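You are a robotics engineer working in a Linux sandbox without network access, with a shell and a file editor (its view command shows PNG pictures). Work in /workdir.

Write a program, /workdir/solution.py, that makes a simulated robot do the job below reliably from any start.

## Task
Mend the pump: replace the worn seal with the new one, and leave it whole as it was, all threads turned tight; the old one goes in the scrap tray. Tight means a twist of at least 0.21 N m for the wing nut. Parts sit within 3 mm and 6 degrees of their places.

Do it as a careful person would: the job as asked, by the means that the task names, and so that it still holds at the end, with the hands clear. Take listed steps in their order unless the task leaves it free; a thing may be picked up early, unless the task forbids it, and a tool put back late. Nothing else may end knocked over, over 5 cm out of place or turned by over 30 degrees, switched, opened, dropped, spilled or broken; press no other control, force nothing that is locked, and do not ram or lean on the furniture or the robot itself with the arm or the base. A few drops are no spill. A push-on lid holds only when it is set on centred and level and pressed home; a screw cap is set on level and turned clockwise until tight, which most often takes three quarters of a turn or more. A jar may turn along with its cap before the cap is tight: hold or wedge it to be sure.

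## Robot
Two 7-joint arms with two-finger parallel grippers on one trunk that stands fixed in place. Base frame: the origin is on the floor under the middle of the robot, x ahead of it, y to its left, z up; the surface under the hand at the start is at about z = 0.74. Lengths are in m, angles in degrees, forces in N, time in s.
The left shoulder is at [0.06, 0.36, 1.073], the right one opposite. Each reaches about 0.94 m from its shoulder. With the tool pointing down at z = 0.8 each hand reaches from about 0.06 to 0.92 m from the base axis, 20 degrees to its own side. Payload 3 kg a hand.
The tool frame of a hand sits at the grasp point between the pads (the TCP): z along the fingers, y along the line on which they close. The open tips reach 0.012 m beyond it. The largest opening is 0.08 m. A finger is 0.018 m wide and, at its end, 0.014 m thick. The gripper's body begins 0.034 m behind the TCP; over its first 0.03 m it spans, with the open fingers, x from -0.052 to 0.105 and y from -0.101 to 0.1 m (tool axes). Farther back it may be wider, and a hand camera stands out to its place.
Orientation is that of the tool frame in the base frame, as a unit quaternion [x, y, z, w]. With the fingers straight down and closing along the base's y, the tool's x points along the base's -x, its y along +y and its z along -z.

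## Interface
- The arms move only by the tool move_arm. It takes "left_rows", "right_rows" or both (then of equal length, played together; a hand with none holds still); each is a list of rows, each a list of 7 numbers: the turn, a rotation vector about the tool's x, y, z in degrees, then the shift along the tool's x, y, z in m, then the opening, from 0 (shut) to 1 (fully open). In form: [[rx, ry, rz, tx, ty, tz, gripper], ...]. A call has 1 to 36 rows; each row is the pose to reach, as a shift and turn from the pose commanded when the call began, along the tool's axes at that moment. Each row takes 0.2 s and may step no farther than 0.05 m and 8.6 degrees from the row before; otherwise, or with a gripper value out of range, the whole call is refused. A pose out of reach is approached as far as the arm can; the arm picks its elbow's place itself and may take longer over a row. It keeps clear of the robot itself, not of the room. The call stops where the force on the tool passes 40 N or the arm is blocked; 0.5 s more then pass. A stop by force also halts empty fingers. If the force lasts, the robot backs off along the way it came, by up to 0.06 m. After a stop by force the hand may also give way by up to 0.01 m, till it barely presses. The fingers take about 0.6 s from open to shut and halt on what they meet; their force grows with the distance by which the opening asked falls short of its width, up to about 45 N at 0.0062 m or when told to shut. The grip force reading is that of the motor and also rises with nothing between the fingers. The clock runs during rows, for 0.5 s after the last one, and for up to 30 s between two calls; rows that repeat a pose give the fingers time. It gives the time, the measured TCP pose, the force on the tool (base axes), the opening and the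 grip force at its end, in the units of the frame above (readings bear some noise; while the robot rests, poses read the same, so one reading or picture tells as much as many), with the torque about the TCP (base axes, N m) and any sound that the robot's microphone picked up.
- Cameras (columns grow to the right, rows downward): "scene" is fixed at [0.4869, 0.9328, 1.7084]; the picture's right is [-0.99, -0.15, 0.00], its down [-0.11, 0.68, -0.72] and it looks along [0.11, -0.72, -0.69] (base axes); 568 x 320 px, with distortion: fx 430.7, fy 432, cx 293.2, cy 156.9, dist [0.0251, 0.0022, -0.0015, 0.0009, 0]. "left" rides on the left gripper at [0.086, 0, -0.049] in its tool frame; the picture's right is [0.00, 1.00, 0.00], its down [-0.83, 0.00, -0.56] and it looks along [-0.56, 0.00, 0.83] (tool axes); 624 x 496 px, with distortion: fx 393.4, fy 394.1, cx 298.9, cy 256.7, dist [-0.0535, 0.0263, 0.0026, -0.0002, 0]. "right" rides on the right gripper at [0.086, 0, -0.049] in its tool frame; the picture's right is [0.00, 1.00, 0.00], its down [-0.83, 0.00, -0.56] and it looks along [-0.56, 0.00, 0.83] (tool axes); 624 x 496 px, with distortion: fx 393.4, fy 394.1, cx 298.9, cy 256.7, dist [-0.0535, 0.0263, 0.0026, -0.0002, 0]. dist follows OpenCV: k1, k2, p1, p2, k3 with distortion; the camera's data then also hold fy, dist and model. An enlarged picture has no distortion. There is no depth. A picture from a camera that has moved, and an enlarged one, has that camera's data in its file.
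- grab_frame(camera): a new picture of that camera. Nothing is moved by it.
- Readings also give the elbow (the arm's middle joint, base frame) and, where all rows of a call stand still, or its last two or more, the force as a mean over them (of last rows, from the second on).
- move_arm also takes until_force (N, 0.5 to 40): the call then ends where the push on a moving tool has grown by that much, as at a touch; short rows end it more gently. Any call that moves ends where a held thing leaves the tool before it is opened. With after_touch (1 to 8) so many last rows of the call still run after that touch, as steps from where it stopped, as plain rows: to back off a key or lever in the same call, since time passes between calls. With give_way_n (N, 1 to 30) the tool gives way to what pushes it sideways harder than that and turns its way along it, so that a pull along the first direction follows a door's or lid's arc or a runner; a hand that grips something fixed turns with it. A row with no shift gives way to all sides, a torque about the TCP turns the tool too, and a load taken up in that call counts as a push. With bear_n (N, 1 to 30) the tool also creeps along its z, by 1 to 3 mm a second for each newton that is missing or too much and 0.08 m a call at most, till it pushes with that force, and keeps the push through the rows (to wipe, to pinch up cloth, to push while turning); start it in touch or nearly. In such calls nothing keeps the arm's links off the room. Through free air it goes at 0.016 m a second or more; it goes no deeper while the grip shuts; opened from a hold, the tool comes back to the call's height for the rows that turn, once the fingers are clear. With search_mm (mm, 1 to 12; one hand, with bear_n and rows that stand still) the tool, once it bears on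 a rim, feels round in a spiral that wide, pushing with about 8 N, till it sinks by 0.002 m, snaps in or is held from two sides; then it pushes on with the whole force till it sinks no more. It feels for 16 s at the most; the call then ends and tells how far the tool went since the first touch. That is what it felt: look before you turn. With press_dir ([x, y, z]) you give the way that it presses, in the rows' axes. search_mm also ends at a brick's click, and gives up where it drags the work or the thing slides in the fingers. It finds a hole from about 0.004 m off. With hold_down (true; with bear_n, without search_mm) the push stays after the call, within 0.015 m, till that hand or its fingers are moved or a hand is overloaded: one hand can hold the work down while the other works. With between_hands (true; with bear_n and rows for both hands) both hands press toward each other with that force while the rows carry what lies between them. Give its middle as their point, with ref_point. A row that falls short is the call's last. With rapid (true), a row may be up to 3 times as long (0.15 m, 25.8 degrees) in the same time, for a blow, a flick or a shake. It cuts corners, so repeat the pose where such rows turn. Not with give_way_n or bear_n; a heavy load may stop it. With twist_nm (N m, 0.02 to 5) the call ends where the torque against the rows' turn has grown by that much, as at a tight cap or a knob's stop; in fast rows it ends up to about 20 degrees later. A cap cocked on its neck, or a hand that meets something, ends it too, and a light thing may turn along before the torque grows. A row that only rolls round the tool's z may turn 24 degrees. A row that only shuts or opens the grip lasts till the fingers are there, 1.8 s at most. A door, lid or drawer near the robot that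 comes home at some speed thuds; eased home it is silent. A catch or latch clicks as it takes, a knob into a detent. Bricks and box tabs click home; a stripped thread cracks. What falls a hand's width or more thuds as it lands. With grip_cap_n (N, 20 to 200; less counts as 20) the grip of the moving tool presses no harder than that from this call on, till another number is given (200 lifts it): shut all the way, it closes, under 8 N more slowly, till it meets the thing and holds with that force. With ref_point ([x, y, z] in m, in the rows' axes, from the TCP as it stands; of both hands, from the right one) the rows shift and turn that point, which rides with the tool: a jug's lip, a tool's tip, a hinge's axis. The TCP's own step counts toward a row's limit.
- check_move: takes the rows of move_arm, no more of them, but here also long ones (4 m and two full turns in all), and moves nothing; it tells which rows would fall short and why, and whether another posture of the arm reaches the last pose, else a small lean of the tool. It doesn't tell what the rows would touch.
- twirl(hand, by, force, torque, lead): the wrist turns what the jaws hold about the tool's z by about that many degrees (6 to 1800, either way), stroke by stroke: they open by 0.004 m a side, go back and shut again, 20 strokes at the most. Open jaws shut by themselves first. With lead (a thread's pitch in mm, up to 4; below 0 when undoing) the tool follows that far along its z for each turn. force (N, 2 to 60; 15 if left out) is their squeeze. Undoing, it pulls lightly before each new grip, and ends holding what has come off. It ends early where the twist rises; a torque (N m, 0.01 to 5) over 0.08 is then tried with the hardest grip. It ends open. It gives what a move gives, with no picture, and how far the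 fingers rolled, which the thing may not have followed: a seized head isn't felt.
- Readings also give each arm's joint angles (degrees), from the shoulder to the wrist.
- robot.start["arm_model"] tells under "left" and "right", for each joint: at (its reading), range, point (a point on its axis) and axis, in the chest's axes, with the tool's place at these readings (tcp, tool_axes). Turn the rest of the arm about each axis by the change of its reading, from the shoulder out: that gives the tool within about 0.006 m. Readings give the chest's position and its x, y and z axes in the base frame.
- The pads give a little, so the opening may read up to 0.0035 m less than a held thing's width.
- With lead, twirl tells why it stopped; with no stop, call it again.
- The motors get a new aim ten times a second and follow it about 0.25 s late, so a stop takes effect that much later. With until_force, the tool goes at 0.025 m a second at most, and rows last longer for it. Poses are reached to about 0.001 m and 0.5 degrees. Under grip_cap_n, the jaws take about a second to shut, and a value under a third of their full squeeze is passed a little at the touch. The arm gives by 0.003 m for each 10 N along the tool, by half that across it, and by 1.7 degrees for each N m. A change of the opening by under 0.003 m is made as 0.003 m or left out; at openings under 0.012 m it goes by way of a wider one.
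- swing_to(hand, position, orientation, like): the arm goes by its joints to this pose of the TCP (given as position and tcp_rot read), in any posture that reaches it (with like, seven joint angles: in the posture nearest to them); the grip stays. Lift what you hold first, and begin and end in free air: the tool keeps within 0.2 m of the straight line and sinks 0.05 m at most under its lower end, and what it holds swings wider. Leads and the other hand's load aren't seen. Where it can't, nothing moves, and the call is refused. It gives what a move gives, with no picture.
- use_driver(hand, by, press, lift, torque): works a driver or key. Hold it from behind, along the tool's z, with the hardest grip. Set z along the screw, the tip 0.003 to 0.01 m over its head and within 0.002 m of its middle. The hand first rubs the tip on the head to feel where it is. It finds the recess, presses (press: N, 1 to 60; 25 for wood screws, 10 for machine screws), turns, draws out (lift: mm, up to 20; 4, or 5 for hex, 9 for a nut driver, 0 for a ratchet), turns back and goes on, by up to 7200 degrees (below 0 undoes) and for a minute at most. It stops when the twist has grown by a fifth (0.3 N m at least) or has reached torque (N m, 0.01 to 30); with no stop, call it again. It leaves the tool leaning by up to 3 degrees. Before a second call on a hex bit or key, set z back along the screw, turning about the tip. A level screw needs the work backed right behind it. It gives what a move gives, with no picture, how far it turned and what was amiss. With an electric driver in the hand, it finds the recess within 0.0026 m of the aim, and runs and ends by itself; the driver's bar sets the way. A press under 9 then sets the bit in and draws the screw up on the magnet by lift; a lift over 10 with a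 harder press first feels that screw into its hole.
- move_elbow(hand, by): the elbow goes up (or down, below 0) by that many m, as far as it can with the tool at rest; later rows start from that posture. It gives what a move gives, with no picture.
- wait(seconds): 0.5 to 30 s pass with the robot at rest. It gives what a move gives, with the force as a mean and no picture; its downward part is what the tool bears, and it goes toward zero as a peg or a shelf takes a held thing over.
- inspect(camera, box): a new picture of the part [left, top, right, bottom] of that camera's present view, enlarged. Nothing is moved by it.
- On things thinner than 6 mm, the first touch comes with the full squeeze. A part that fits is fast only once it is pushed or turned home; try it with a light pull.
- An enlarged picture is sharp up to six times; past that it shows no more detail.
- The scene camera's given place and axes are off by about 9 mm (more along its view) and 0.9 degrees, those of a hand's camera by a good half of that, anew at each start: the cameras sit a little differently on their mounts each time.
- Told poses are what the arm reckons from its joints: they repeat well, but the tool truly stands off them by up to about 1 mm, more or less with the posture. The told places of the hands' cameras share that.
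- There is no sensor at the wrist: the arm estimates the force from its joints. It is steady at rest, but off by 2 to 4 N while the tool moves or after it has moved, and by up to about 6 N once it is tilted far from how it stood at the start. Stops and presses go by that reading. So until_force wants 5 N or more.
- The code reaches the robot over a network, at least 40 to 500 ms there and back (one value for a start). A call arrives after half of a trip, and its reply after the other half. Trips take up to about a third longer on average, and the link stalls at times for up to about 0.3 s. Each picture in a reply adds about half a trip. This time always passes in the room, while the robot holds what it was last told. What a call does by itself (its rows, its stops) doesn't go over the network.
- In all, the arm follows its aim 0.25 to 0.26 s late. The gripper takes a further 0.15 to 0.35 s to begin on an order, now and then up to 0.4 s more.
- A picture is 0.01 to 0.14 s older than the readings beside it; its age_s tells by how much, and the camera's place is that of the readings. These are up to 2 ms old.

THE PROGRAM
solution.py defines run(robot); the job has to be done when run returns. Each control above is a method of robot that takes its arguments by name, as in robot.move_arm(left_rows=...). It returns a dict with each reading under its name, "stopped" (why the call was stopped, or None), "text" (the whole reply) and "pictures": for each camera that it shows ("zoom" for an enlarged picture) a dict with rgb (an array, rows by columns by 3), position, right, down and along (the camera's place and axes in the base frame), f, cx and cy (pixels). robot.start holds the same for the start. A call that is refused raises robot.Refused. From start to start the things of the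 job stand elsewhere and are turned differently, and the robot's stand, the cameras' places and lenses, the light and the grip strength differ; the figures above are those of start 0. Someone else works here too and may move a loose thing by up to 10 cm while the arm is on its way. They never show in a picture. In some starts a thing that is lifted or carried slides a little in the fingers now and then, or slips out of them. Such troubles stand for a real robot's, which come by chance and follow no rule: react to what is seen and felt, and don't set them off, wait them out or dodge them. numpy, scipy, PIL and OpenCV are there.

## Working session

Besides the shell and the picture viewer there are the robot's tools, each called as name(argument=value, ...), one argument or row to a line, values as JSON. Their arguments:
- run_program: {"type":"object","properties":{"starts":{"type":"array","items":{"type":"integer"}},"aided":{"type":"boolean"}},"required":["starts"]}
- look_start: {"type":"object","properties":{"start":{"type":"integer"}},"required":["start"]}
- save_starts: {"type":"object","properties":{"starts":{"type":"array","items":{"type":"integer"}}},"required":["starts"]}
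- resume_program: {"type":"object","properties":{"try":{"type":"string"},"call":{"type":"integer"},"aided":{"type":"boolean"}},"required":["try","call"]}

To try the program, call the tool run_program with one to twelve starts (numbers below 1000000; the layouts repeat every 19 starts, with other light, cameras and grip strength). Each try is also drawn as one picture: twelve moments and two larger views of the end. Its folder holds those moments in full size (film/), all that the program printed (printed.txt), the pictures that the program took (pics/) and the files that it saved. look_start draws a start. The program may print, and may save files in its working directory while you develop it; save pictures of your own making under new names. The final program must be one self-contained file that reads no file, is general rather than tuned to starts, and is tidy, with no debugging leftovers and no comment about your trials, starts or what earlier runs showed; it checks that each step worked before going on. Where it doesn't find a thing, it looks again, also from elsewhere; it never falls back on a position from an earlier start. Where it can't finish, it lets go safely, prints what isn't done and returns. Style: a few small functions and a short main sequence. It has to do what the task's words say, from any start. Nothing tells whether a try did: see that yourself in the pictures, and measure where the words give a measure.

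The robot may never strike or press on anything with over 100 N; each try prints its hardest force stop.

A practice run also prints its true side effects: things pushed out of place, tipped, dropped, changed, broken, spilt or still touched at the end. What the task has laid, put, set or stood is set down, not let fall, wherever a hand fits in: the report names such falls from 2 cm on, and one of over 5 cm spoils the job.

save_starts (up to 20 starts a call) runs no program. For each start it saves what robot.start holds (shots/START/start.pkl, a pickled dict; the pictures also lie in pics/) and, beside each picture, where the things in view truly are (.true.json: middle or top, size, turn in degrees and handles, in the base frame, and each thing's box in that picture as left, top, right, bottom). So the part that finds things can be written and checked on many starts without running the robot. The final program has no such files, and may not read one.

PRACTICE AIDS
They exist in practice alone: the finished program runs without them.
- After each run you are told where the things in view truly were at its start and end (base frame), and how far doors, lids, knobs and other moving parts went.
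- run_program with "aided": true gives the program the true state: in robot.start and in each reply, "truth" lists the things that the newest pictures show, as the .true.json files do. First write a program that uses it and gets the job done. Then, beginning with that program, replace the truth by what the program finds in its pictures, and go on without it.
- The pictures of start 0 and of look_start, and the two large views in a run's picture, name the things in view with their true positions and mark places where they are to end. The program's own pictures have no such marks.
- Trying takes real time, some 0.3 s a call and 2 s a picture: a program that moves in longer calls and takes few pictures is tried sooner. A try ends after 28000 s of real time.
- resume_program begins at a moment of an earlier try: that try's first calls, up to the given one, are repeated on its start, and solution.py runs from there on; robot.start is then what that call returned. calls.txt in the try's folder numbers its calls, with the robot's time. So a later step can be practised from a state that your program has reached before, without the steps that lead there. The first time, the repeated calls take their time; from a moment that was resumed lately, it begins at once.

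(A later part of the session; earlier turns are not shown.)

```bash
cd /workdir/dev; cat p2_arm.py; cat p9_log.py; cat build.sh resume.sh
```

```text
# Moving. An aim is x, y, z of the TCP, the tool's lean about x and y, and its yaw.

DOWN = frame(turn=(0, 180, 0))
TIP = 0.0125
PALM = Shape([np.vstack([box((-22, 22), (-100, 100), (-34,)), box((-33, 33), (-102, 102), (-50, -100))]),
              box((-52, -25), (-18, 18), (-34, -80)), box((68, 105), (-18, 18), (-34, -75)),
              box((30, 70), (-6, 6), (-55, -90)), lathe((55, -100), (65, -260), sides=8)], spacing=8)
FINGER = Shape([np.vstack([box((-9, 9), (0, 14), (12,)), box((-10, 10), (0, 20.5), (-12,))]),
                np.vstack([box((-10, 10), (7, 20.5), (-12,)), box((-11, 11), (12, 26.5), (-34,))])], spacing=3)


def tool_pose(aim):
    return frame(aim[:3], (aim[3], aim[4], 0)) @ upright(yaw=aim[5]) @ DOWN


def aim_of(pose, near):
    """The aim for a tool pose, with the yaw that is nearest to a given one."""
    axis = np.cross((0, 0, -1), pose[:3, 2])
    lean = axis / (np.linalg.norm(axis) + 1e-12) * np.degrees(np.arccos(np.clip(-pose[2, 2], -1, 1)))
    yaw = yaw_of(frame(turn=-lean) @ pose @ DOWN)
    return np.array([*pose[:3, 3], *lean[:2], near + (yaw - near + 180) % 360 - 180])


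def leaning(yaw, lean):
    """The tool leaning about the line on which the fingers close. With a lean above 0 the camera goes up."""
    return upright(yaw=yaw) @ frame(turn=(0, lean, 0)) @ DOWN


def dip(lean):
    """How far the fingers reach below the TCP."""
    return TIP * np.cos(np.radians(lean)) + 0.009 * abs(np.sin(np.radians(lean)))


def shifted(aim, x=0.0, y=0.0, z=0.0, yaw=0.0):
    return np.asarray(aim) + (x, y, z, 0, 0, yaw)


def backed(aim, distance):
    return shifted(aim, *(-distance * tool_pose(aim)[:3, 2]))


def line(start, end, step=0.04, turn=7.0):
    """Evenly spaced aims after start, up to end."""
    change = end - start
    count = max(np.linalg.norm(change[:3]) / step, (np.linalg.norm(change[3:5]) + abs(change[5])) / turn, 1)
    return list(np.linspace(start, end, int(np.ceil(count - 1e-6)) + 1)[1:])


class Arm:
    def __init__(self, robot, side):
        self.robot, self.side, self.reply = robot, side, robot.start
        self.sign = 1 if side == 'left' else -1
        self.aim, self.opening = aim_of(self.pose(), 0), 0.08
        self.home = np.array([0.36, 0.42 * self.sign, 1.08, 0, 0, 0])
        self.shoulder = robot.start['chest position'] + np.array(robot.start['arm_model'][side]['point'][1])
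        self.lens, self.mount = View(robot.start['pictures'][side]), np.eye(4)
        self.lens.told = between(self.pose(), self.lens.told)
        self.load, self.hold, self.least_gap = None, None, 0.0

    def read(self, what):
        return np.array(self.reply[f'{self.side}_{what}'], float)

    def pose(self):
        return frame(self.read('position'), Rotation.from_quat(self.read('tcp_rot')).as_rotvec(degrees=True))

    def aim_for(self, pose):
        return aim_of(pose, -60 * self.sign)

    def reaches(self, aim):
        """Whether the upper arm and forearm span the way to the wrist, and the wrist can bend and turn so far."""
        axis = tool_pose(aim)[:3, 2]
        way = aim[:3] - 0.207 * axis - self.shoulder
        along, across = way @ axis, np.linalg.norm(np.cross(way, axis)) - 0.088
        span = np.hypot(along, across)
        if not 0.25 < span < 0.709:
            return False
        bend = np.degrees(np.arctan2(across, along) - np.arccos((span ** 2 + 0.0476) / (0.786 * span)))
        return bend > -13 and -200 <= aim[5] * self.sign <= 80

    def pieces(self, aim, opening):
        tool = tool_pose(aim)
        pieces = [Thing('palm', PALM, pose=tool)]
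        if self.load:
            pieces.append(replace(self.load, pose=tool @ self.hold))
        return pieces + [Thing('finger', FINGER, pose=tool @ upright(yaw=turn) @ upright(y=opening / 2))
                         for turn in (0, 180)]

    def call(self, control, **arguments):
        """Use a control that moves the arm. Tells whether it ran to its end, and checks that the load is still held."""
        try:
            self.reply = getattr(self.robot, control)(**arguments)
        except self.robot.Refused as refusal:
            self.aim = self.aim_for(self.pose())
            raise Trouble(f'the {self.side} arm refused a move: {refusal}') from None
        if self.reply['stopped']:
            self.aim = self.aim_for(self.pose())
        if self.load and self.opening == 0 and self.read('finger_gap') < self.least_gap:
            thing = self.load
            thing.pose = self.pose() @ self.hold
            self.let_go(thing)
            raise Trouble(f'the {thing.name} left the fingers')
        return not self.reply['stopped']

    def rows(self, steps):
        """Pairs of aim and opening, as the robot takes them."""
        rows, turn = [], np.zeros(3)
        for aim, opening in steps:
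            change = between(tool_pose(self.aim), tool_pose(aim))
            before, turn = turn, turn_of(change)
            if np.linalg.norm(turn - before) > 180:
                turn -= 360 * turn / np.linalg.norm(turn)
            rows.append([float(value) for value in (*turn, *change[:3, 3], min(1, opening / 0.08))])
        return {f'{self.side}_rows': rows}

    def play(self, steps, **guards):
        """Go through pairs of aim and opening. Tells whether the arm got to the end of them."""
        for first in range(0, len(steps), 36):
            rows = self.rows(steps[first:first + 36])
            self.aim, self.opening = steps[first:first + 36][-1]
            if not self.call('move_arm', **rows, **guards):
                return False
        return True

    def move(self, *aims, opening=None, step=0.04, turn=7.0, **guards):
        opening = self.opening if opening is None else opening
        aims = [self.aim, *map(np.array, aims)]
        path = [aim for start, end in zip(aims, aims[1:]) for aim in line(start, end, step, turn)]
        return self.play([(aim, opening) for aim in path + aims[-1:]], **guards)

    def go(self, *aims, **how):
        """Move through free air, and check that the hand arrives."""
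        if not self.move(*aims, **how) or np.linalg.norm(self.read('position') - self.aim[:3]) > 0.006:
            self.aim = self.aim_for(self.pose())
            raise Trouble(f'the {self.side} hand did not get to its aim: {self.reply["stopped"] or "out of reach"}')

    def settle(self, aim, like=None):
        """Go to an aim, and be rid of the drift that stops leave in the commanded pose. Joint angles may be given."""
        self.go(aim)
        turn = Rotation.from_matrix(tool_pose(aim)[:3, :3]).as_quat()
        self.call('swing_to', hand=self.side, position=aim[:3].tolist(), orientation=turn.tolist(),
                  like=list(like or self.reply[f'{self.side}_joint angles']))

    def lower(self, aim, force=8):
        """Move slowly to an aim. Tells whether the way was free; a touch counts when it is felt twice."""
        return any(self.move(aim, step=0.003, until_force=force) for _ in range(2))

    def grip(self, opening):
        self.play([(self.aim, opening)] * 2)
        return float(self.read('finger_gap'))

    def let_go(self, thing):
        self.load = None
        self.grip(max(self.read('finger_gap'), thing.width) + thing.play)
        self.move(backed(self.aim, HOVER))

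    def look(self, point=None, radius=None, blockers=()):
        """An enlarged picture of a ball around a point, or of all that the camera sees."""
        size = np.array(self.lens.log.shape[1::-1])
        middle = half = size / 2
        if point is not None:
            point = carry(np.linalg.inv(self.pose()), point)
            self.lens.mount = self.mount
            distance = np.linalg.norm(point - self.lens.eye())
            half = half * np.clip(1.15 * self.lens.f * radius / distance / half[1], 1 / 6, 1)
            middle = np.clip(self.lens.project(point), half, size - half)
        corners = [int(value) for value in (*(middle - half), *(middle + half))]
        picture = self.robot.inspect(camera=self.side, box=corners)['pictures']['zoom']
        _, *own = self.pieces(self.aim_for(self.pose()), self.read('finger_gap'))
        view = View(picture, self.mount, [*blockers, *own])
        view.told[:3, 3] = (self.pose() @ self.lens.told)[:3, 3]
        return view

    def check_hold(self):
        """See how the load sits: it may have turned as the fingers shut, or slid in them since."""
        thing, tool = self.load, self.pose()
        view = self.look(carry(tool @ self.hold, thing.shape.middle), thing.shape.radius + 0.006)
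        view.told = between(tool, view.told)
        view.blockers = [replace(finger, pose=between(tool, finger.pose)) for finger in view.blockers[-2:]]
        slides = box((0,), np.linspace(-0.001, 0.001, 5), np.linspace(-0.002, 0.008, 21))
        seen, hold = refine(view, thing, best_pose(view, thing.shape, [self.hold], slides, 0.0005)[1], (1, 2))
        if seen < SEEN - 0.07:
            raise Trouble(f'the {thing.name} sits askew in the fingers')
        self.hold = hold


# ---- development log, not part of the final program
np.set_printoptions(precision=4, suppress=True, linewidth=200)
import sys as _sys
_N = [0]
_print = print
_LOG = []
def print(*a, **k):
    if not _LOG: _LOG.append(open('log.txt', 'w'))
    _print(*a, **k, file=_LOG[0], flush=True)
    if not str(a[0]).startswith(' '): _print('%d' % _N[0], *a, **k)
import pickle as _pk
REPLAY = None
def _read(path):
    out = []
    with open(path + '/log.pkl', 'rb') as f:
        try:
            while True: out.append(_pk.load(f))
        except EOFError: return out
class _Tape:
    def __init__(self, robot):
        self.robot, self.Refused, self.out = robot, robot.Refused, open('log.pkl', 'wb')
        self.old = _read('/workdir/runs/' + REPLAY[0])[:REPLAY[1] + 1] if REPLAY else []
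        self.start = self.call('start', {})
    def call(self, name, k):
        if self.old:
            n0, k0, r = self.old.pop(0)
            if n0 != name: raise SystemExit('replay diverges at %d: %s vs %s' % (_N[0] + 1, n0, name))
            for key in k:
                if key.endswith('rows') and (np.shape(k[key]) != np.shape(k0.get(key)) or np.abs((np.array(k[key]) - k0[key]) * [1, 1, 1, 1000, 1000, 1000, 10]).max() > 0.3): print('  !! replay differs at', _N[0] + 1)
            r = {**r, 'pictures': {c: {**p, 'rgb': cv2.imdecode(p['rgb'], 1)} for c, p in r.get('pictures', {}).items()}}
        else:
            r = self.robot.start if name == 'start' else getattr(self.robot, name)(**k)
        _pk.dump((name, k, {**r, 'pictures': {c: {**p, 'rgb': cv2.imencode('.png', np.asarray(p['rgb']))[1]} for c, p in (r.get('pictures') or {}).items()}}), self.out); self.out.flush()
        return r
    def __getattr__(self, name): return lambda **k: self.call(name, k)
INJECT = {}
_RNG = []
def _inject(robot, k):
    """Open the fingers in the middle of a carry, as a stand-in for a slip."""
    f = _sys._getframe(2)
    while f and f.f_code.co_name != 'travel': f = f.f_back
    if not f or not f.f_locals['arm'].load: return None
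    arm = f.f_locals['arm']; name = arm.load.name.rstrip(' 123')
    if not _RNG: _RNG.append(np.random.default_rng(int(np.asarray(robot.start['pictures']['left']['rgb'])[::7, ::7].sum())))
    rng = _RNG[0]; key = arm.side + '_rows'; rows = [list(r) for r in k[key]]
    p, left = INJECT.get(name, (0, 0))
    if rng.random() >= p or left == 0 or len(rows) < 7: return None
    INJECT[name] = (p, left - 1)
    at = int(rng.integers(0, len(rows) - 4)); rows = rows[:at + 5]
    for row in rows[at:]: row[6] = (arm.load.width + 0.007) / 0.08
    r = robot.move_arm(**{key: rows}); _N[0] += 1
    print('inject %s at row %d of %d' % (arm.load.name, at, len(k[key])), np.round(r[arm.side + '_position'], 3), r.get('heard') or '')
    r = robot.move_arm(**{key: [[0, 0, 0, 0, 0, 0, 0]] * 2})
    return {**r, 'stopped': 'injected'}
class _Proxy:
    def __init__(self, robot): self.robot = _Tape(robot); self.start, self.Refused = self.robot.start, robot.Refused
    def move_arm(self, **k):
        r = _inject(self.robot, k) or self.robot.move_arm(**k); _N[0] += 1
        s = 'left' if 'left_rows' in k else 'right'; f = _sys._getframe(2); names = []
        while f and len(names) < 2:
            if f.f_code.co_name not in ('play', 'move', 'go', 'call', '<genexpr>'): names.append(f.f_code.co_name)
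            f = f.f_back
        q = Rotation.from_quat(r[s + '_tcp_rot']).as_matrix(); P = np.eye(4); P[:3, :3] = q
        print('  %d %.0fs %s %s n%d' % (_N[0], r['clock'], s[0], '<'.join(names), len(k[s + '_rows'])), np.array(r[s + '_position']), aim_of(P, -60 if s == 'left' else 60)[3:].round(1), 'F', r[s + '_wrist_force'], 'Tz', r[s + '_wrist_torque'][2], 'gap', r[s + '_finger_gap'], r.get('heard') or '', (r['stopped'] or '')[:110])
        return r
    def swing_to(self, **k):
        r = self.robot.swing_to(**k); _N[0] += 1
        print('  %d swing err' % _N[0], ((np.array(r[k['hand'] + '_position']) - k['position']) * 1000).round(1), r['stopped'] or '')
        return r
    def check_move(self, **k):
        r = self.robot.check_move(**k); _N[0] += 1
        bad = [r[key] for key in r if key.endswith('would fall short') and r[key]]
        if bad: print('  %d check_move' % _N[0], str(bad)[:150])
        return r
    def inspect(self, **k):
        r = self.robot.inspect(**k); _N[0] += 1
        _TRUTH['t'] = r.get('truth') or []
        return r
def _p(pose): return '%s yaw %.1f tilt %.0f' % (pose[:3, 3], yaw_of(pose), tilt_of(pose))
_spot = spot
def spot(view, thing, span, *a):
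    r = _spot(view, thing, span, *a)
    print('    %d spot %s span %.3f agree %.2f' % (_N[0], thing.name, span, r[0]), _p(r[1]), 'moved', ((r[1][:3, 3] - thing.pose[:3, 3]) * 1000).round(1), _T(thing.name, r[1]))
    return r
_tri = triangulate
def triangulate(views, thing, span, reach, free, calibrate=False):
    p = _tri(views, thing, span, reach, free, calibrate)
    print('    %d' % _N[0], 'calib' if calibrate else 'confirm ' + thing.name, _p(p), *(('mount', views[0].mount[:3, 3] * 1000, turn_of(views[0].mount)) if calibrate else ()), np.round([v.agreement(thing.shape, p) for v in views], 2), '' if calibrate else _T(thing.name, p))
    return p
_scan = scan
def scan(bench, arm, thing, span, askew):
    n = _N[0]; r = _scan(bench, arm, thing, span, askew)
    print('    %d scan %s span %.2f %s tiles %d:' % (_N[0], thing.name, span, 'askew' * askew, _N[0] - n - 1), *('%.2f %s;' % (v.agreement(f.shape, f.pose), _p(f.pose)) for f, v in r))
    return r
_hunt = hunt
def hunt(bench, thing):
    n = _N[0]; print('  %d hunt %s from' % (n, thing.name), _p(thing.pose)); _hunt(bench, thing)
    print('found %s' % thing.name, (thing.middle * 1000).round(), 'tilt %.0f' % tilt_of(thing.pose), 'in %d calls' % (_N[0] - n), _T(thing.name, thing.pose))
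_TRUTH = {}
_refine = refine
def refine(view, thing, pose, free):
    r = _refine(view, thing, pose, free)
    if free == (1, 2): print('    %d held %s agree %.2f' % (_N[0], thing.name, r[0]), _p(r[1]), _T(thing.name, _TRUTH['tool']))
    return r
_ch = Arm.check_hold
def _check_hold(self):
    _TRUTH['tool'] = self.pose(); h = self.hold; _ch(self); d = between(h, self.hold)
    print('    %d hold changed' % _N[0], (d[:3, 3] * 1000).round(2), 'yaw %.1f' % yaw_of(d))
Arm.check_hold = _check_hold
def _T(name, pose):
    c = [t for t in _TRUTH.get('t', []) if 'centre' in t and name.rstrip(' 123') in t['name'] and not (name == 'impeller' and 'retainer' in t['name'])]
    if not c: return ''
    t = min(c, key=lambda t: np.linalg.norm(t['centre'] - pose[:3, 3]))
    return 'TRUE %s yaw %s tilt %s' % (t['centre'], t.get('yaw'), t.get('tilt'))
_cg = choose_grasp
def choose_grasp(bench, thing, first):
    r = _cg(bench, thing, first)
    print('    %d grasp %s' % (_N[0], thing.name), _p(thing.pose), r[0].side, r[1], 'opening %.4f' % r[2])
    return r
_run = run
def run(robot):
    _run(_Proxy(robot))
#!/bin/bash
cd /workdir/dev; cat p1_vision.py p2_arm.py p3_bench.py p4_job.py "$@" > ../solution.py; python3 -m pyflakes ../solution.py 2>/dev/null; python3 -c "exec(open('/workdir/solution.py').read()); make_things()"; wc -l ../solution.py
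#!/bin/bash
# resume.sh RUN CALL: build a solution that replays the tape up to CALL and then goes on live
cd /workdir/dev; echo "REPLAY = ('$1', $2)" > /tmp/rep.py; ./build.sh p9_log.py /tmp/rep.py
```

```bash
cd /workdir/dev; cat p3_bench.py
```

```text
# The bench: where things are, and where a hand has room

class Bench:
    def __init__(self, robot):
        self.left, self.right = Arm(robot, 'left'), Arm(robot, 'right')
        self.things = make_things()
        self.pump = self.things['pump']
        self.height, self.wood, self.views, self.misses = 0.74, None, [], []

    def partner(self, arm):
        return self.right if arm is self.left else self.left

    def others(self, *but):
        but = (*but, self.left.load, self.right.load)
        return [thing for thing in self.things.values() if thing.pose is not None and thing not in but]

    def seat(self, part):
        return self.pump.pose @ part.seat

    def on_pump(self, part):
        """Whether a part is on its shaft or stud, at whatever height."""
        offset = between(self.seat(part), part.pose)
        return np.linalg.norm(offset[:2, 3]) < 0.004 and offset[2, 3] > -0.004 and tilt_of(offset) < 20

    def stands(self, thing):
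        return tilt_of(thing.pose) < 1 and abs(thing.pose[2, 3] - self.height) < 0.001

    def room(self, arm, aim, opening, *but):
        """The least distance from a hand and its load to the things, and from its body to the bench."""
        least = min(0.02, carry(tool_pose(aim), PALM.corners)[:, 2].min() - self.height)
        for a, b in product(arm.pieces(aim, opening), self.others(*but)):
            if b.distance(a.middle) - a.shape.radius < least and a.distance(b.middle) - b.shape.radius < least:
                least = min(least, *(d.distance(carry(c.pose, c.shape.skin)).min() for c, d in ((a, b), (b, a))))
        return least

    def raised(self, arm, aim, opening):
        """An aim, raised till the hand and its load pass over the bench and all things."""
        pieces = arm.pieces(aim, opening)
        lift = max(0, self.height + 0.015 - min(piece.bottom for piece in pieces))
        for a, b in product(pieces, self.others()):
            if np.linalg.norm((a.middle - b.middle)[:2]) < a.shape.radius + b.shape.radius + 0.02:
                for c, d, way in ((a, b, 0.4), (b, a, -0.4)):
                    points = carry(between(d.pose, c.pose), c.shape.skin)
                    lift = max(lift, 0.4 * d.shape.passage(points, way * d.pose[2:3, :3], 0.01).max())
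        return shifted(aim, z=lift)

    def travel(self, arm, aim, opening=None):
        """Go to an aim over whatever is in the way: an empty hand high, a load low and gently."""
        other = self.partner(arm)
        if aim is not arm.home and np.abs(other.aim - other.home).max() > 0.01:
            self.travel(other, other.home)
        if aim is not arm.home and not arm.load and abs(arm.read('joint angles')[2]) > 45:
            self.travel(arm, arm.home)  # the upper arm has twisted by and by
            arm.settle(arm.home, arm.robot.start[f'{arm.side}_joint angles'])
        gap = max(arm.read('finger_gap'), opening or 0)
        path = np.array([arm.aim, *line(arm.aim, aim, 0.025 if arm.load else 0.04)])
        path[:, 2] = self.height + arm.load.grip + 0.025 if arm.load else np.maximum(path[:, 2], self.height + 0.08)
        heights = np.pad([self.raised(arm, place, gap)[2] for place in path], 1, mode='edge')
        path[:, 2] = np.max([heights[:-2], heights[1:-1], heights[2:]], axis=0)
        arm.go(*path, aim, opening=opening, step=0.025 if arm.load else 0.048)

    def sight(self, arm, thing, span=0.008):
        """Whether a thing shows near where it is thought to be. If so, its pose is brought up to date."""
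        seen, pose = spot(arm.look(thing.middle, thing.shape.radius + span, self.others(thing)), thing, span)
        if seen > SEEN:
            thing.pose = pose
        return seen > SEEN


# Looking for a thing that has fallen or was moved

def resting_places(bench, thing, span):
    """Where within span a thing may have come to rest, on the bench or on other things, the nearest first."""
    level = (*thing.pose[:2, 3], bench.height) + grid(span, 0.006)
    places = [level]
    for other in bench.others(thing):
        near = level[np.linalg.norm((level - other.middle)[:, :2], axis=1) < other.shape.radius]
        for top in other.shape.tops:
            above = near + (0, 0, other.pose[2, 3] + top - bench.height)
            places.append(above[other.distance(above - (0, 0, 0.001)) < thing.shape.radius - 0.011])
    places = np.vstack(places)
    places = places[places[:, 0] > 0.28]
    for other in bench.others(thing):
        places = places[other.distance(places + (0, 0, 0.004)) > 0.002]
    if thing.seat is not None:
        places = np.vstack([places, carry(bench.seat(thing), box((0,), (0,), np.arange(0, 0.04, 0.003)))])
    return places[np.argsort(np.linalg.norm((places - thing.middle)[:, :2], axis=1))]


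def lookout(bench, arm, thing, side, height):
    """Bring a hand to where its camera looks at a thing from one side, or as near to that as it gets."""
    yaw = side * arm.sign
    aim = np.array([*carry(upright(*thing.middle[:2], bench.height, yaw), (0.05 - height / 2, 0, height)), 0, 0, yaw])
    while not arm.reaches(aim) or bench.room(arm, aim, 0.08) < 0.02:
        aim[:3] += 0.05 * (arm.home[:3] - aim[:3])
    bench.travel(arm, aim, 0.08)


def scan(bench, arm, thing, span, askew):
    """Look closely at each spot in view that is not bare wood. Gives the likeliest finds with their pictures."""
    shape, others, finds = thing.shape, bench.others(thing), []
    view, places, step = arm.look(blockers=others), resting_places(bench, thing, span), shape.radius / 14
    big = shape.radius > 0.04
    places = places[view.tinted(replace(thing, pose=np.eye(4)), bench.wood, places) if big
                    else view.busy(places + shape.middle)]
    places = places[view.shows(places[:, None] + ring(0.007, shape.middle[2] * 2, sides=4)).sum(axis=1) > 1]
    while len(places):
        near = np.linalg.norm(places - places[0], axis=1) < 0.04
        middle, tile, places = places[near].mean(axis=0), places[near], places[~near]
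        view = arm.look(middle + shape.middle, 0.03 + shape.radius, others)
        shifts = (tile[:, None] - middle + grid(0.0022, step)).reshape(-1, 3)
        _, pose = best_pose(view, shape, [frame(middle) @ pose for pose in thing.attitudes(askew)], shifts, step)
        pose = fit([view], shape, fit([view], shape, pose, 1.5 * step), step, (0, 1, 3, 4, 5))
        finds.append((view.agreement(shape, pose), replace(thing, pose=pose), view))
    return [find[1:] for find in sorted(finds, key=lambda find: -find[0])[:4] if find[0] > SEEN - 0.05]


def confirm(bench, arm, thing, find, view, side):
    """Check a find from another side, also for which end is up. If it holds, the thing gets its pose."""
    lookout(bench, arm, find, side, 0.19)
    views = [view, arm.look(find.middle, find.shape.radius + 0.015, bench.others(thing))]
    ends = [find.pose, find.pose @ frame((0, 0, 2 * find.shape.middle[2]), (180, 0, 0))]
    fits = [replace(find, pose=triangulate(views, replace(find, pose=pose), 0.012, find.shape.radius / 12, range(6)))
            for pose in ends]
    find = max(fits, key=lambda each: evidence(views, each))
    if (agreement(views, find) < SEEN or min(agreement([each], find) for each in views) < SEEN - 0.1
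            or find.bottom < bench.height - 0.004 or any(other.encloses(find) for other in bench.others(thing))
            or thing.tint and not any(each.tinted(find, bench.wood) for each in views)):
        return False
    level = tilt_of(find.pose) < 8 and abs(find.pose[2, 3] - bench.height) < 0.002
    thing.pose = upright(*find.pose[:2, 3], bench.height, yaw_of(find.pose)) if level else find.pose
    return True


def hunt(bench, thing):
    """Look for a thing from all sides: near where it was last, farther off, lying askew, and all over the bench."""
    sides = (0, -90, 75, -180)
    looks = [(thing.pose, side, *how) for how in ((0.12, False), (0.3, False), (0.15, True)) for side in sides]
    spread = [upright(x, bench.pump.pose[1, 3] + y) for x, y in product((0.42, 0.7), (-0.5, -0.25, 0, 0.25))]
    looks += [(centre, side, 0.16, False) for side in sides[:2] for centre in spread]
    for centre, side, span, askew in looks:
        arm, thing.pose = bench.left if centre[1, 3] > -0.1 else bench.right, centre
        lookout(bench, arm, thing, side, 0.25)
        for find, view in scan(bench, arm, thing, span, askew):
            for other_side in sorted(sides, key=lambda each: abs(each - side))[1:3]:
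                if confirm(bench, arm, thing, find, view, other_side):
                    return
    raise Lost(f'the {thing.name} is nowhere to be seen')


# Picking up and setting down. Ways of doing so have a cost; one by which a thing is left lying costs this much:

LYING = 400
LEANS = (-25, -12, 0, 10, 20, 30, 40, 50)

# The leans at which a hand can let go of a thing, each with the level that the bench may then have at most
STANCES = [(leaning(0, lean), min(-dip(lean) - 0.001, carry(leaning(0, lean), PALM.corners)[:, 2].min() - 0.003))
           for lean in (*LEANS, 60, 70, 80)]


def cheapest(bench, choices, *but):
    """Of choices of cost, arm, aim and opening, the cheapest that is in reach, has room and has not failed before."""
    fine, least = [], np.inf
    for cost, arm, aim, opening in sorted(choices, key=lambda choice: choice[0]):
        if cost < least and arm.reaches(aim) and arm.reaches(backed(aim, HOVER)):
            rooms = np.array([bench.room(arm, backed(aim, back), opening, *but) for back in (0, 0.01, 0.03, HOVER)])
            cost += 4000 * np.maximum(0, 0.012 - rooms).sum()
            cost += 100 * sum(np.all(np.abs(aim - miss) < (0.01, 0.01, 0.005, 12, 12, 25)) for miss in bench.misses)
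            if np.all(rooms > (-0.001, -0.001, 0.001, 0.001)) and cost < least:  # the last stretch is gone by touch
                fine, least = [arm, aim, opening], cost
    return fine


def releases(thing, hold):
    """Tool poses at which to let go of a thing at the origin, each with its cost.

    It should stand, or tip onto its foot, or else lie on its side, and it should not have to fall far.
    """
    for tool, floor in STANCES:
        held = replace(thing, pose=tool @ hold)
        tilt, fall = tilt_of(held.pose), max(0, held.bottom - floor)
        cost = 3 * tilt if tilt < thing.rights else LYING + 3 * abs(tilt - 88)
        yield cost + 5000 * fall, upright(*-held.pose[:2, 3], fall - held.bottom) @ tool


def grasps(thing):
    """Tool poses at which the fingers can shut on a thing, each with its cost and the opening that it needs.

    They take it about its middle or, at a cost and where it does not taper, by its top.
    """
    tilt, corners = tilt_of(thing.pose), carry(thing.pose, thing.shape.corners)
    lying = 40 < tilt < 140
    yaw = np.degrees(np.arctan2(thing.pose[1, 2], thing.pose[0, 2])) if lying else yaw_of(thing.pose)
    deep = (*thing.middle[:2], max(thing.bottom + 0.002, thing.middle[2] - TIP))
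    if tilt < 40:
        deep = carry(thing.pose, (0, 0, thing.grip - 0.008)) - (0, 0, TIP - 0.008)
    top = corners[corners[:, 2] > corners[:, 2].max() - 0.008]
    shallow = (*(top.min(axis=0) + top.max(axis=0))[:2] / 2, top[:, 2].max() - 0.008)
    for tips, turn, lean in product((deep, shallow), range(0, 360, 15), LEANS):
        tool = frame(tips) @ upright(z=dip(lean)) @ leaning(yaw + turn, lean)
        hold, (x, y, z) = between(tool, thing.pose), carry(np.linalg.inv(tool), corners).T
        pinched, width, below = (2 * np.abs(y[(z < TIP + more) & (np.abs(x) < 0.012 + more)]).max(initial=0)
                                 for more in (-0.003, 0, 0.003))
        if tips is deep or below < pinched + 0.002:
            cost = 40 * (lean != 0) + 80 * (tips is shallow) + min(cost for cost, _ in releases(thing, hold))
            cost += 2 * tilt_of(hold @ DOWN) * (tilt < 40) + 200 * (turn % 180 > 0) * (lying or thing.shape is NUT)
            for risk, play in ((0, 0.009), (60, 0.004)):
                yield cost + risk, tool, max(width, thing.width * (tips is deep)) + play


def choose_grasp(bench, thing, first):
    """An arm, the first if it can, with an aim and opening at which it sees a thing and takes it best."""
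    choices, others, top = [], bench.others(thing), thing.middle + ring(0.006, thing.shape.middle[2], sides=4)
    for arm, (cost, tool, opening) in product((first, bench.partner(first)), grasps(thing)):
        aim, eye = arm.aim_for(tool), carry(tool, arm.lens.eye() - (0, 0, HOVER))
        if arm.reaches(aim) and opening < 0.08 and all(other.hides(top, eye).sum() < 2 for other in others):
            choices.append((cost + abs(aim[5] + 20 * arm.sign) / 10 + 150 * (arm is not first), arm, aim, opening))
    choice = cheapest(bench, choices, thing)
    if not choice:
        raise Trouble(f'no hand can get at the {thing.name}')
    return choice


def take(bench, thing, arm, aim, opening):
    """Look at a thing from just short of an aim, and shut the fingers on it. Tells whether they hold it as usual."""
    hold = between(tool_pose(aim), thing.pose)
    bench.misses.append(aim)
    bench.travel(arm, backed(aim, HOVER), opening)
    if not bench.sight(arm, thing):
        raise Trouble(f'the {thing.name} is not where it was')
    aim = aim_of(thing.pose @ np.linalg.inv(hold), aim[5])
    arm.settle(backed(aim, 0.022))
    gap = arm.grip(0) if arm.lower(aim) or arm.aim[2] < aim[2] + 0.002 else 0
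    usual = abs(gap - thing.width) < 0.002
    if not usual and (gap < 0.0015 or bench.on_pump(thing)):
        arm.let_go(thing)
        raise Trouble(f'the fingers missed the {thing.name}')
    arm.load, arm.hold, arm.least_gap = thing, hold, 0.6 * min(gap, thing.width)
    bench.misses.clear()
    return usual


def free_places(bench, arm, then):
    """Places on bare bench with room all round and in an arm's reach: first the near ones with a free way there."""
    shape, places = arm.load.shape, bench.pump.pose[:3, 3] + grid(0.3, 0.02)
    for other in bench.others():
        tall = max(*other.shape.tops, *shape.tops) > 0.04
        places = places[other.distance(places + (0, 0, 0.003)) > (0.085 if tall else 0.035) + shape.radius]
    costs = np.linalg.norm(places[:, :2] - (max(0.52, arm.aim[0] - 0.1), arm.aim[1]), axis=1)
    for other in bench.others(bench.pump):
        ways = np.linspace(arm.aim[:2], places[:, :2], 20) - other.middle[:2]
        costs += 0.1 * (np.linalg.norm(ways, axis=2).min(axis=0) < min(other.shape.radius, 0.07) + shape.radius)
    for place in places[np.argsort(costs)]:
        rim = place + ring(shape.radius + 0.02, 0)
        tints = (sample(view.log, view.project(rim)) - bench.wood for view in bench.views if view.shows(rim).all())
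        reached = (then.reaches(np.array([*place + spare, 0, 0, 0])) for spare in ((0.03, 0, 0.015), (-0.04, 0, 0.1)))
        if all(reached) and any(np.quantile(np.ptp(tint, axis=1), 0.9) < 0.3 for tint in tints):
            yield place


def landings(arm):
    """Aims at which to let go of a load at the origin, with their costs. If it lies, it should point ahead."""
    for (cost, tool), turn in product(releases(arm.load, arm.hold), range(-180, 81, 20)):
        tool = upright(yaw=turn * arm.sign) @ tool
        yield cost + abs(turn + 20) / 10 + 50 * (1 - (tool @ arm.hold)[0, 2]) * (cost >= LYING), arm.aim_for(tool)


def set_down(bench, arm, places, *but):
    """Carry a load to the first of some places that the hand can get to, leave it there and see how it rests."""
    thing, options = arm.load, list(landings(arm))
    opening = arm.read('finger_gap') + thing.play
    for limit, place in product((LYING, np.inf), islice(places, 60)):
        choices = [(cost, arm, shifted(aim, *place), opening) for cost, aim in options if cost < limit]
        choice = cheapest(bench, choices, *but)
        if choice:
            break
    else:
        raise Trouble(f'there is no place for the {thing.name}')
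    aim = choice[1]
    bench.travel(arm, shifted(aim, z=0.018))
    landed = arm.lower(shifted(aim, z=-0.0005), 14 if thing.shape is COVER else 7)
    pose = arm.pose() @ arm.hold
    thing.pose = upright(*pose[:2, 3], place[2], yaw_of(pose))
    landed = tilt_of(pose) < 8 and (landed or arm.aim[2] < aim[2] + 0.005)
    arm.let_go(thing)
    if not (landed and bench.sight(arm, thing)):
        hunt(bench, thing)


def park(bench, arm, then):
    set_down(bench, arm, free_places(bench, arm, then))


def pick(bench, thing, first):
    """Lift a thing from wherever it is. Gives the arm, and whether it holds the thing squarely."""
    arm, aim, opening = choose_grasp(bench, thing, first)
    square = take(bench, thing, arm, aim, opening) and bench.stands(thing) and np.abs(aim[3:5]).max() < 1
    arm.go(backed(arm.aim, 0.025), step=0.015)
    return arm, square


def fetch(bench, arm, thing, squarely=True):
    """Get a thing into a hand. If it has toppled, or is hard to get at, it is first stood on bare bench."""
    for _ in range(8):
        taker, square = pick(bench, thing, arm)
        if taker is arm and (square or not squarely):
            return
        park(bench, taker, arm)
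    raise Trouble(f'the {thing.name} cannot be taken as needed')
```

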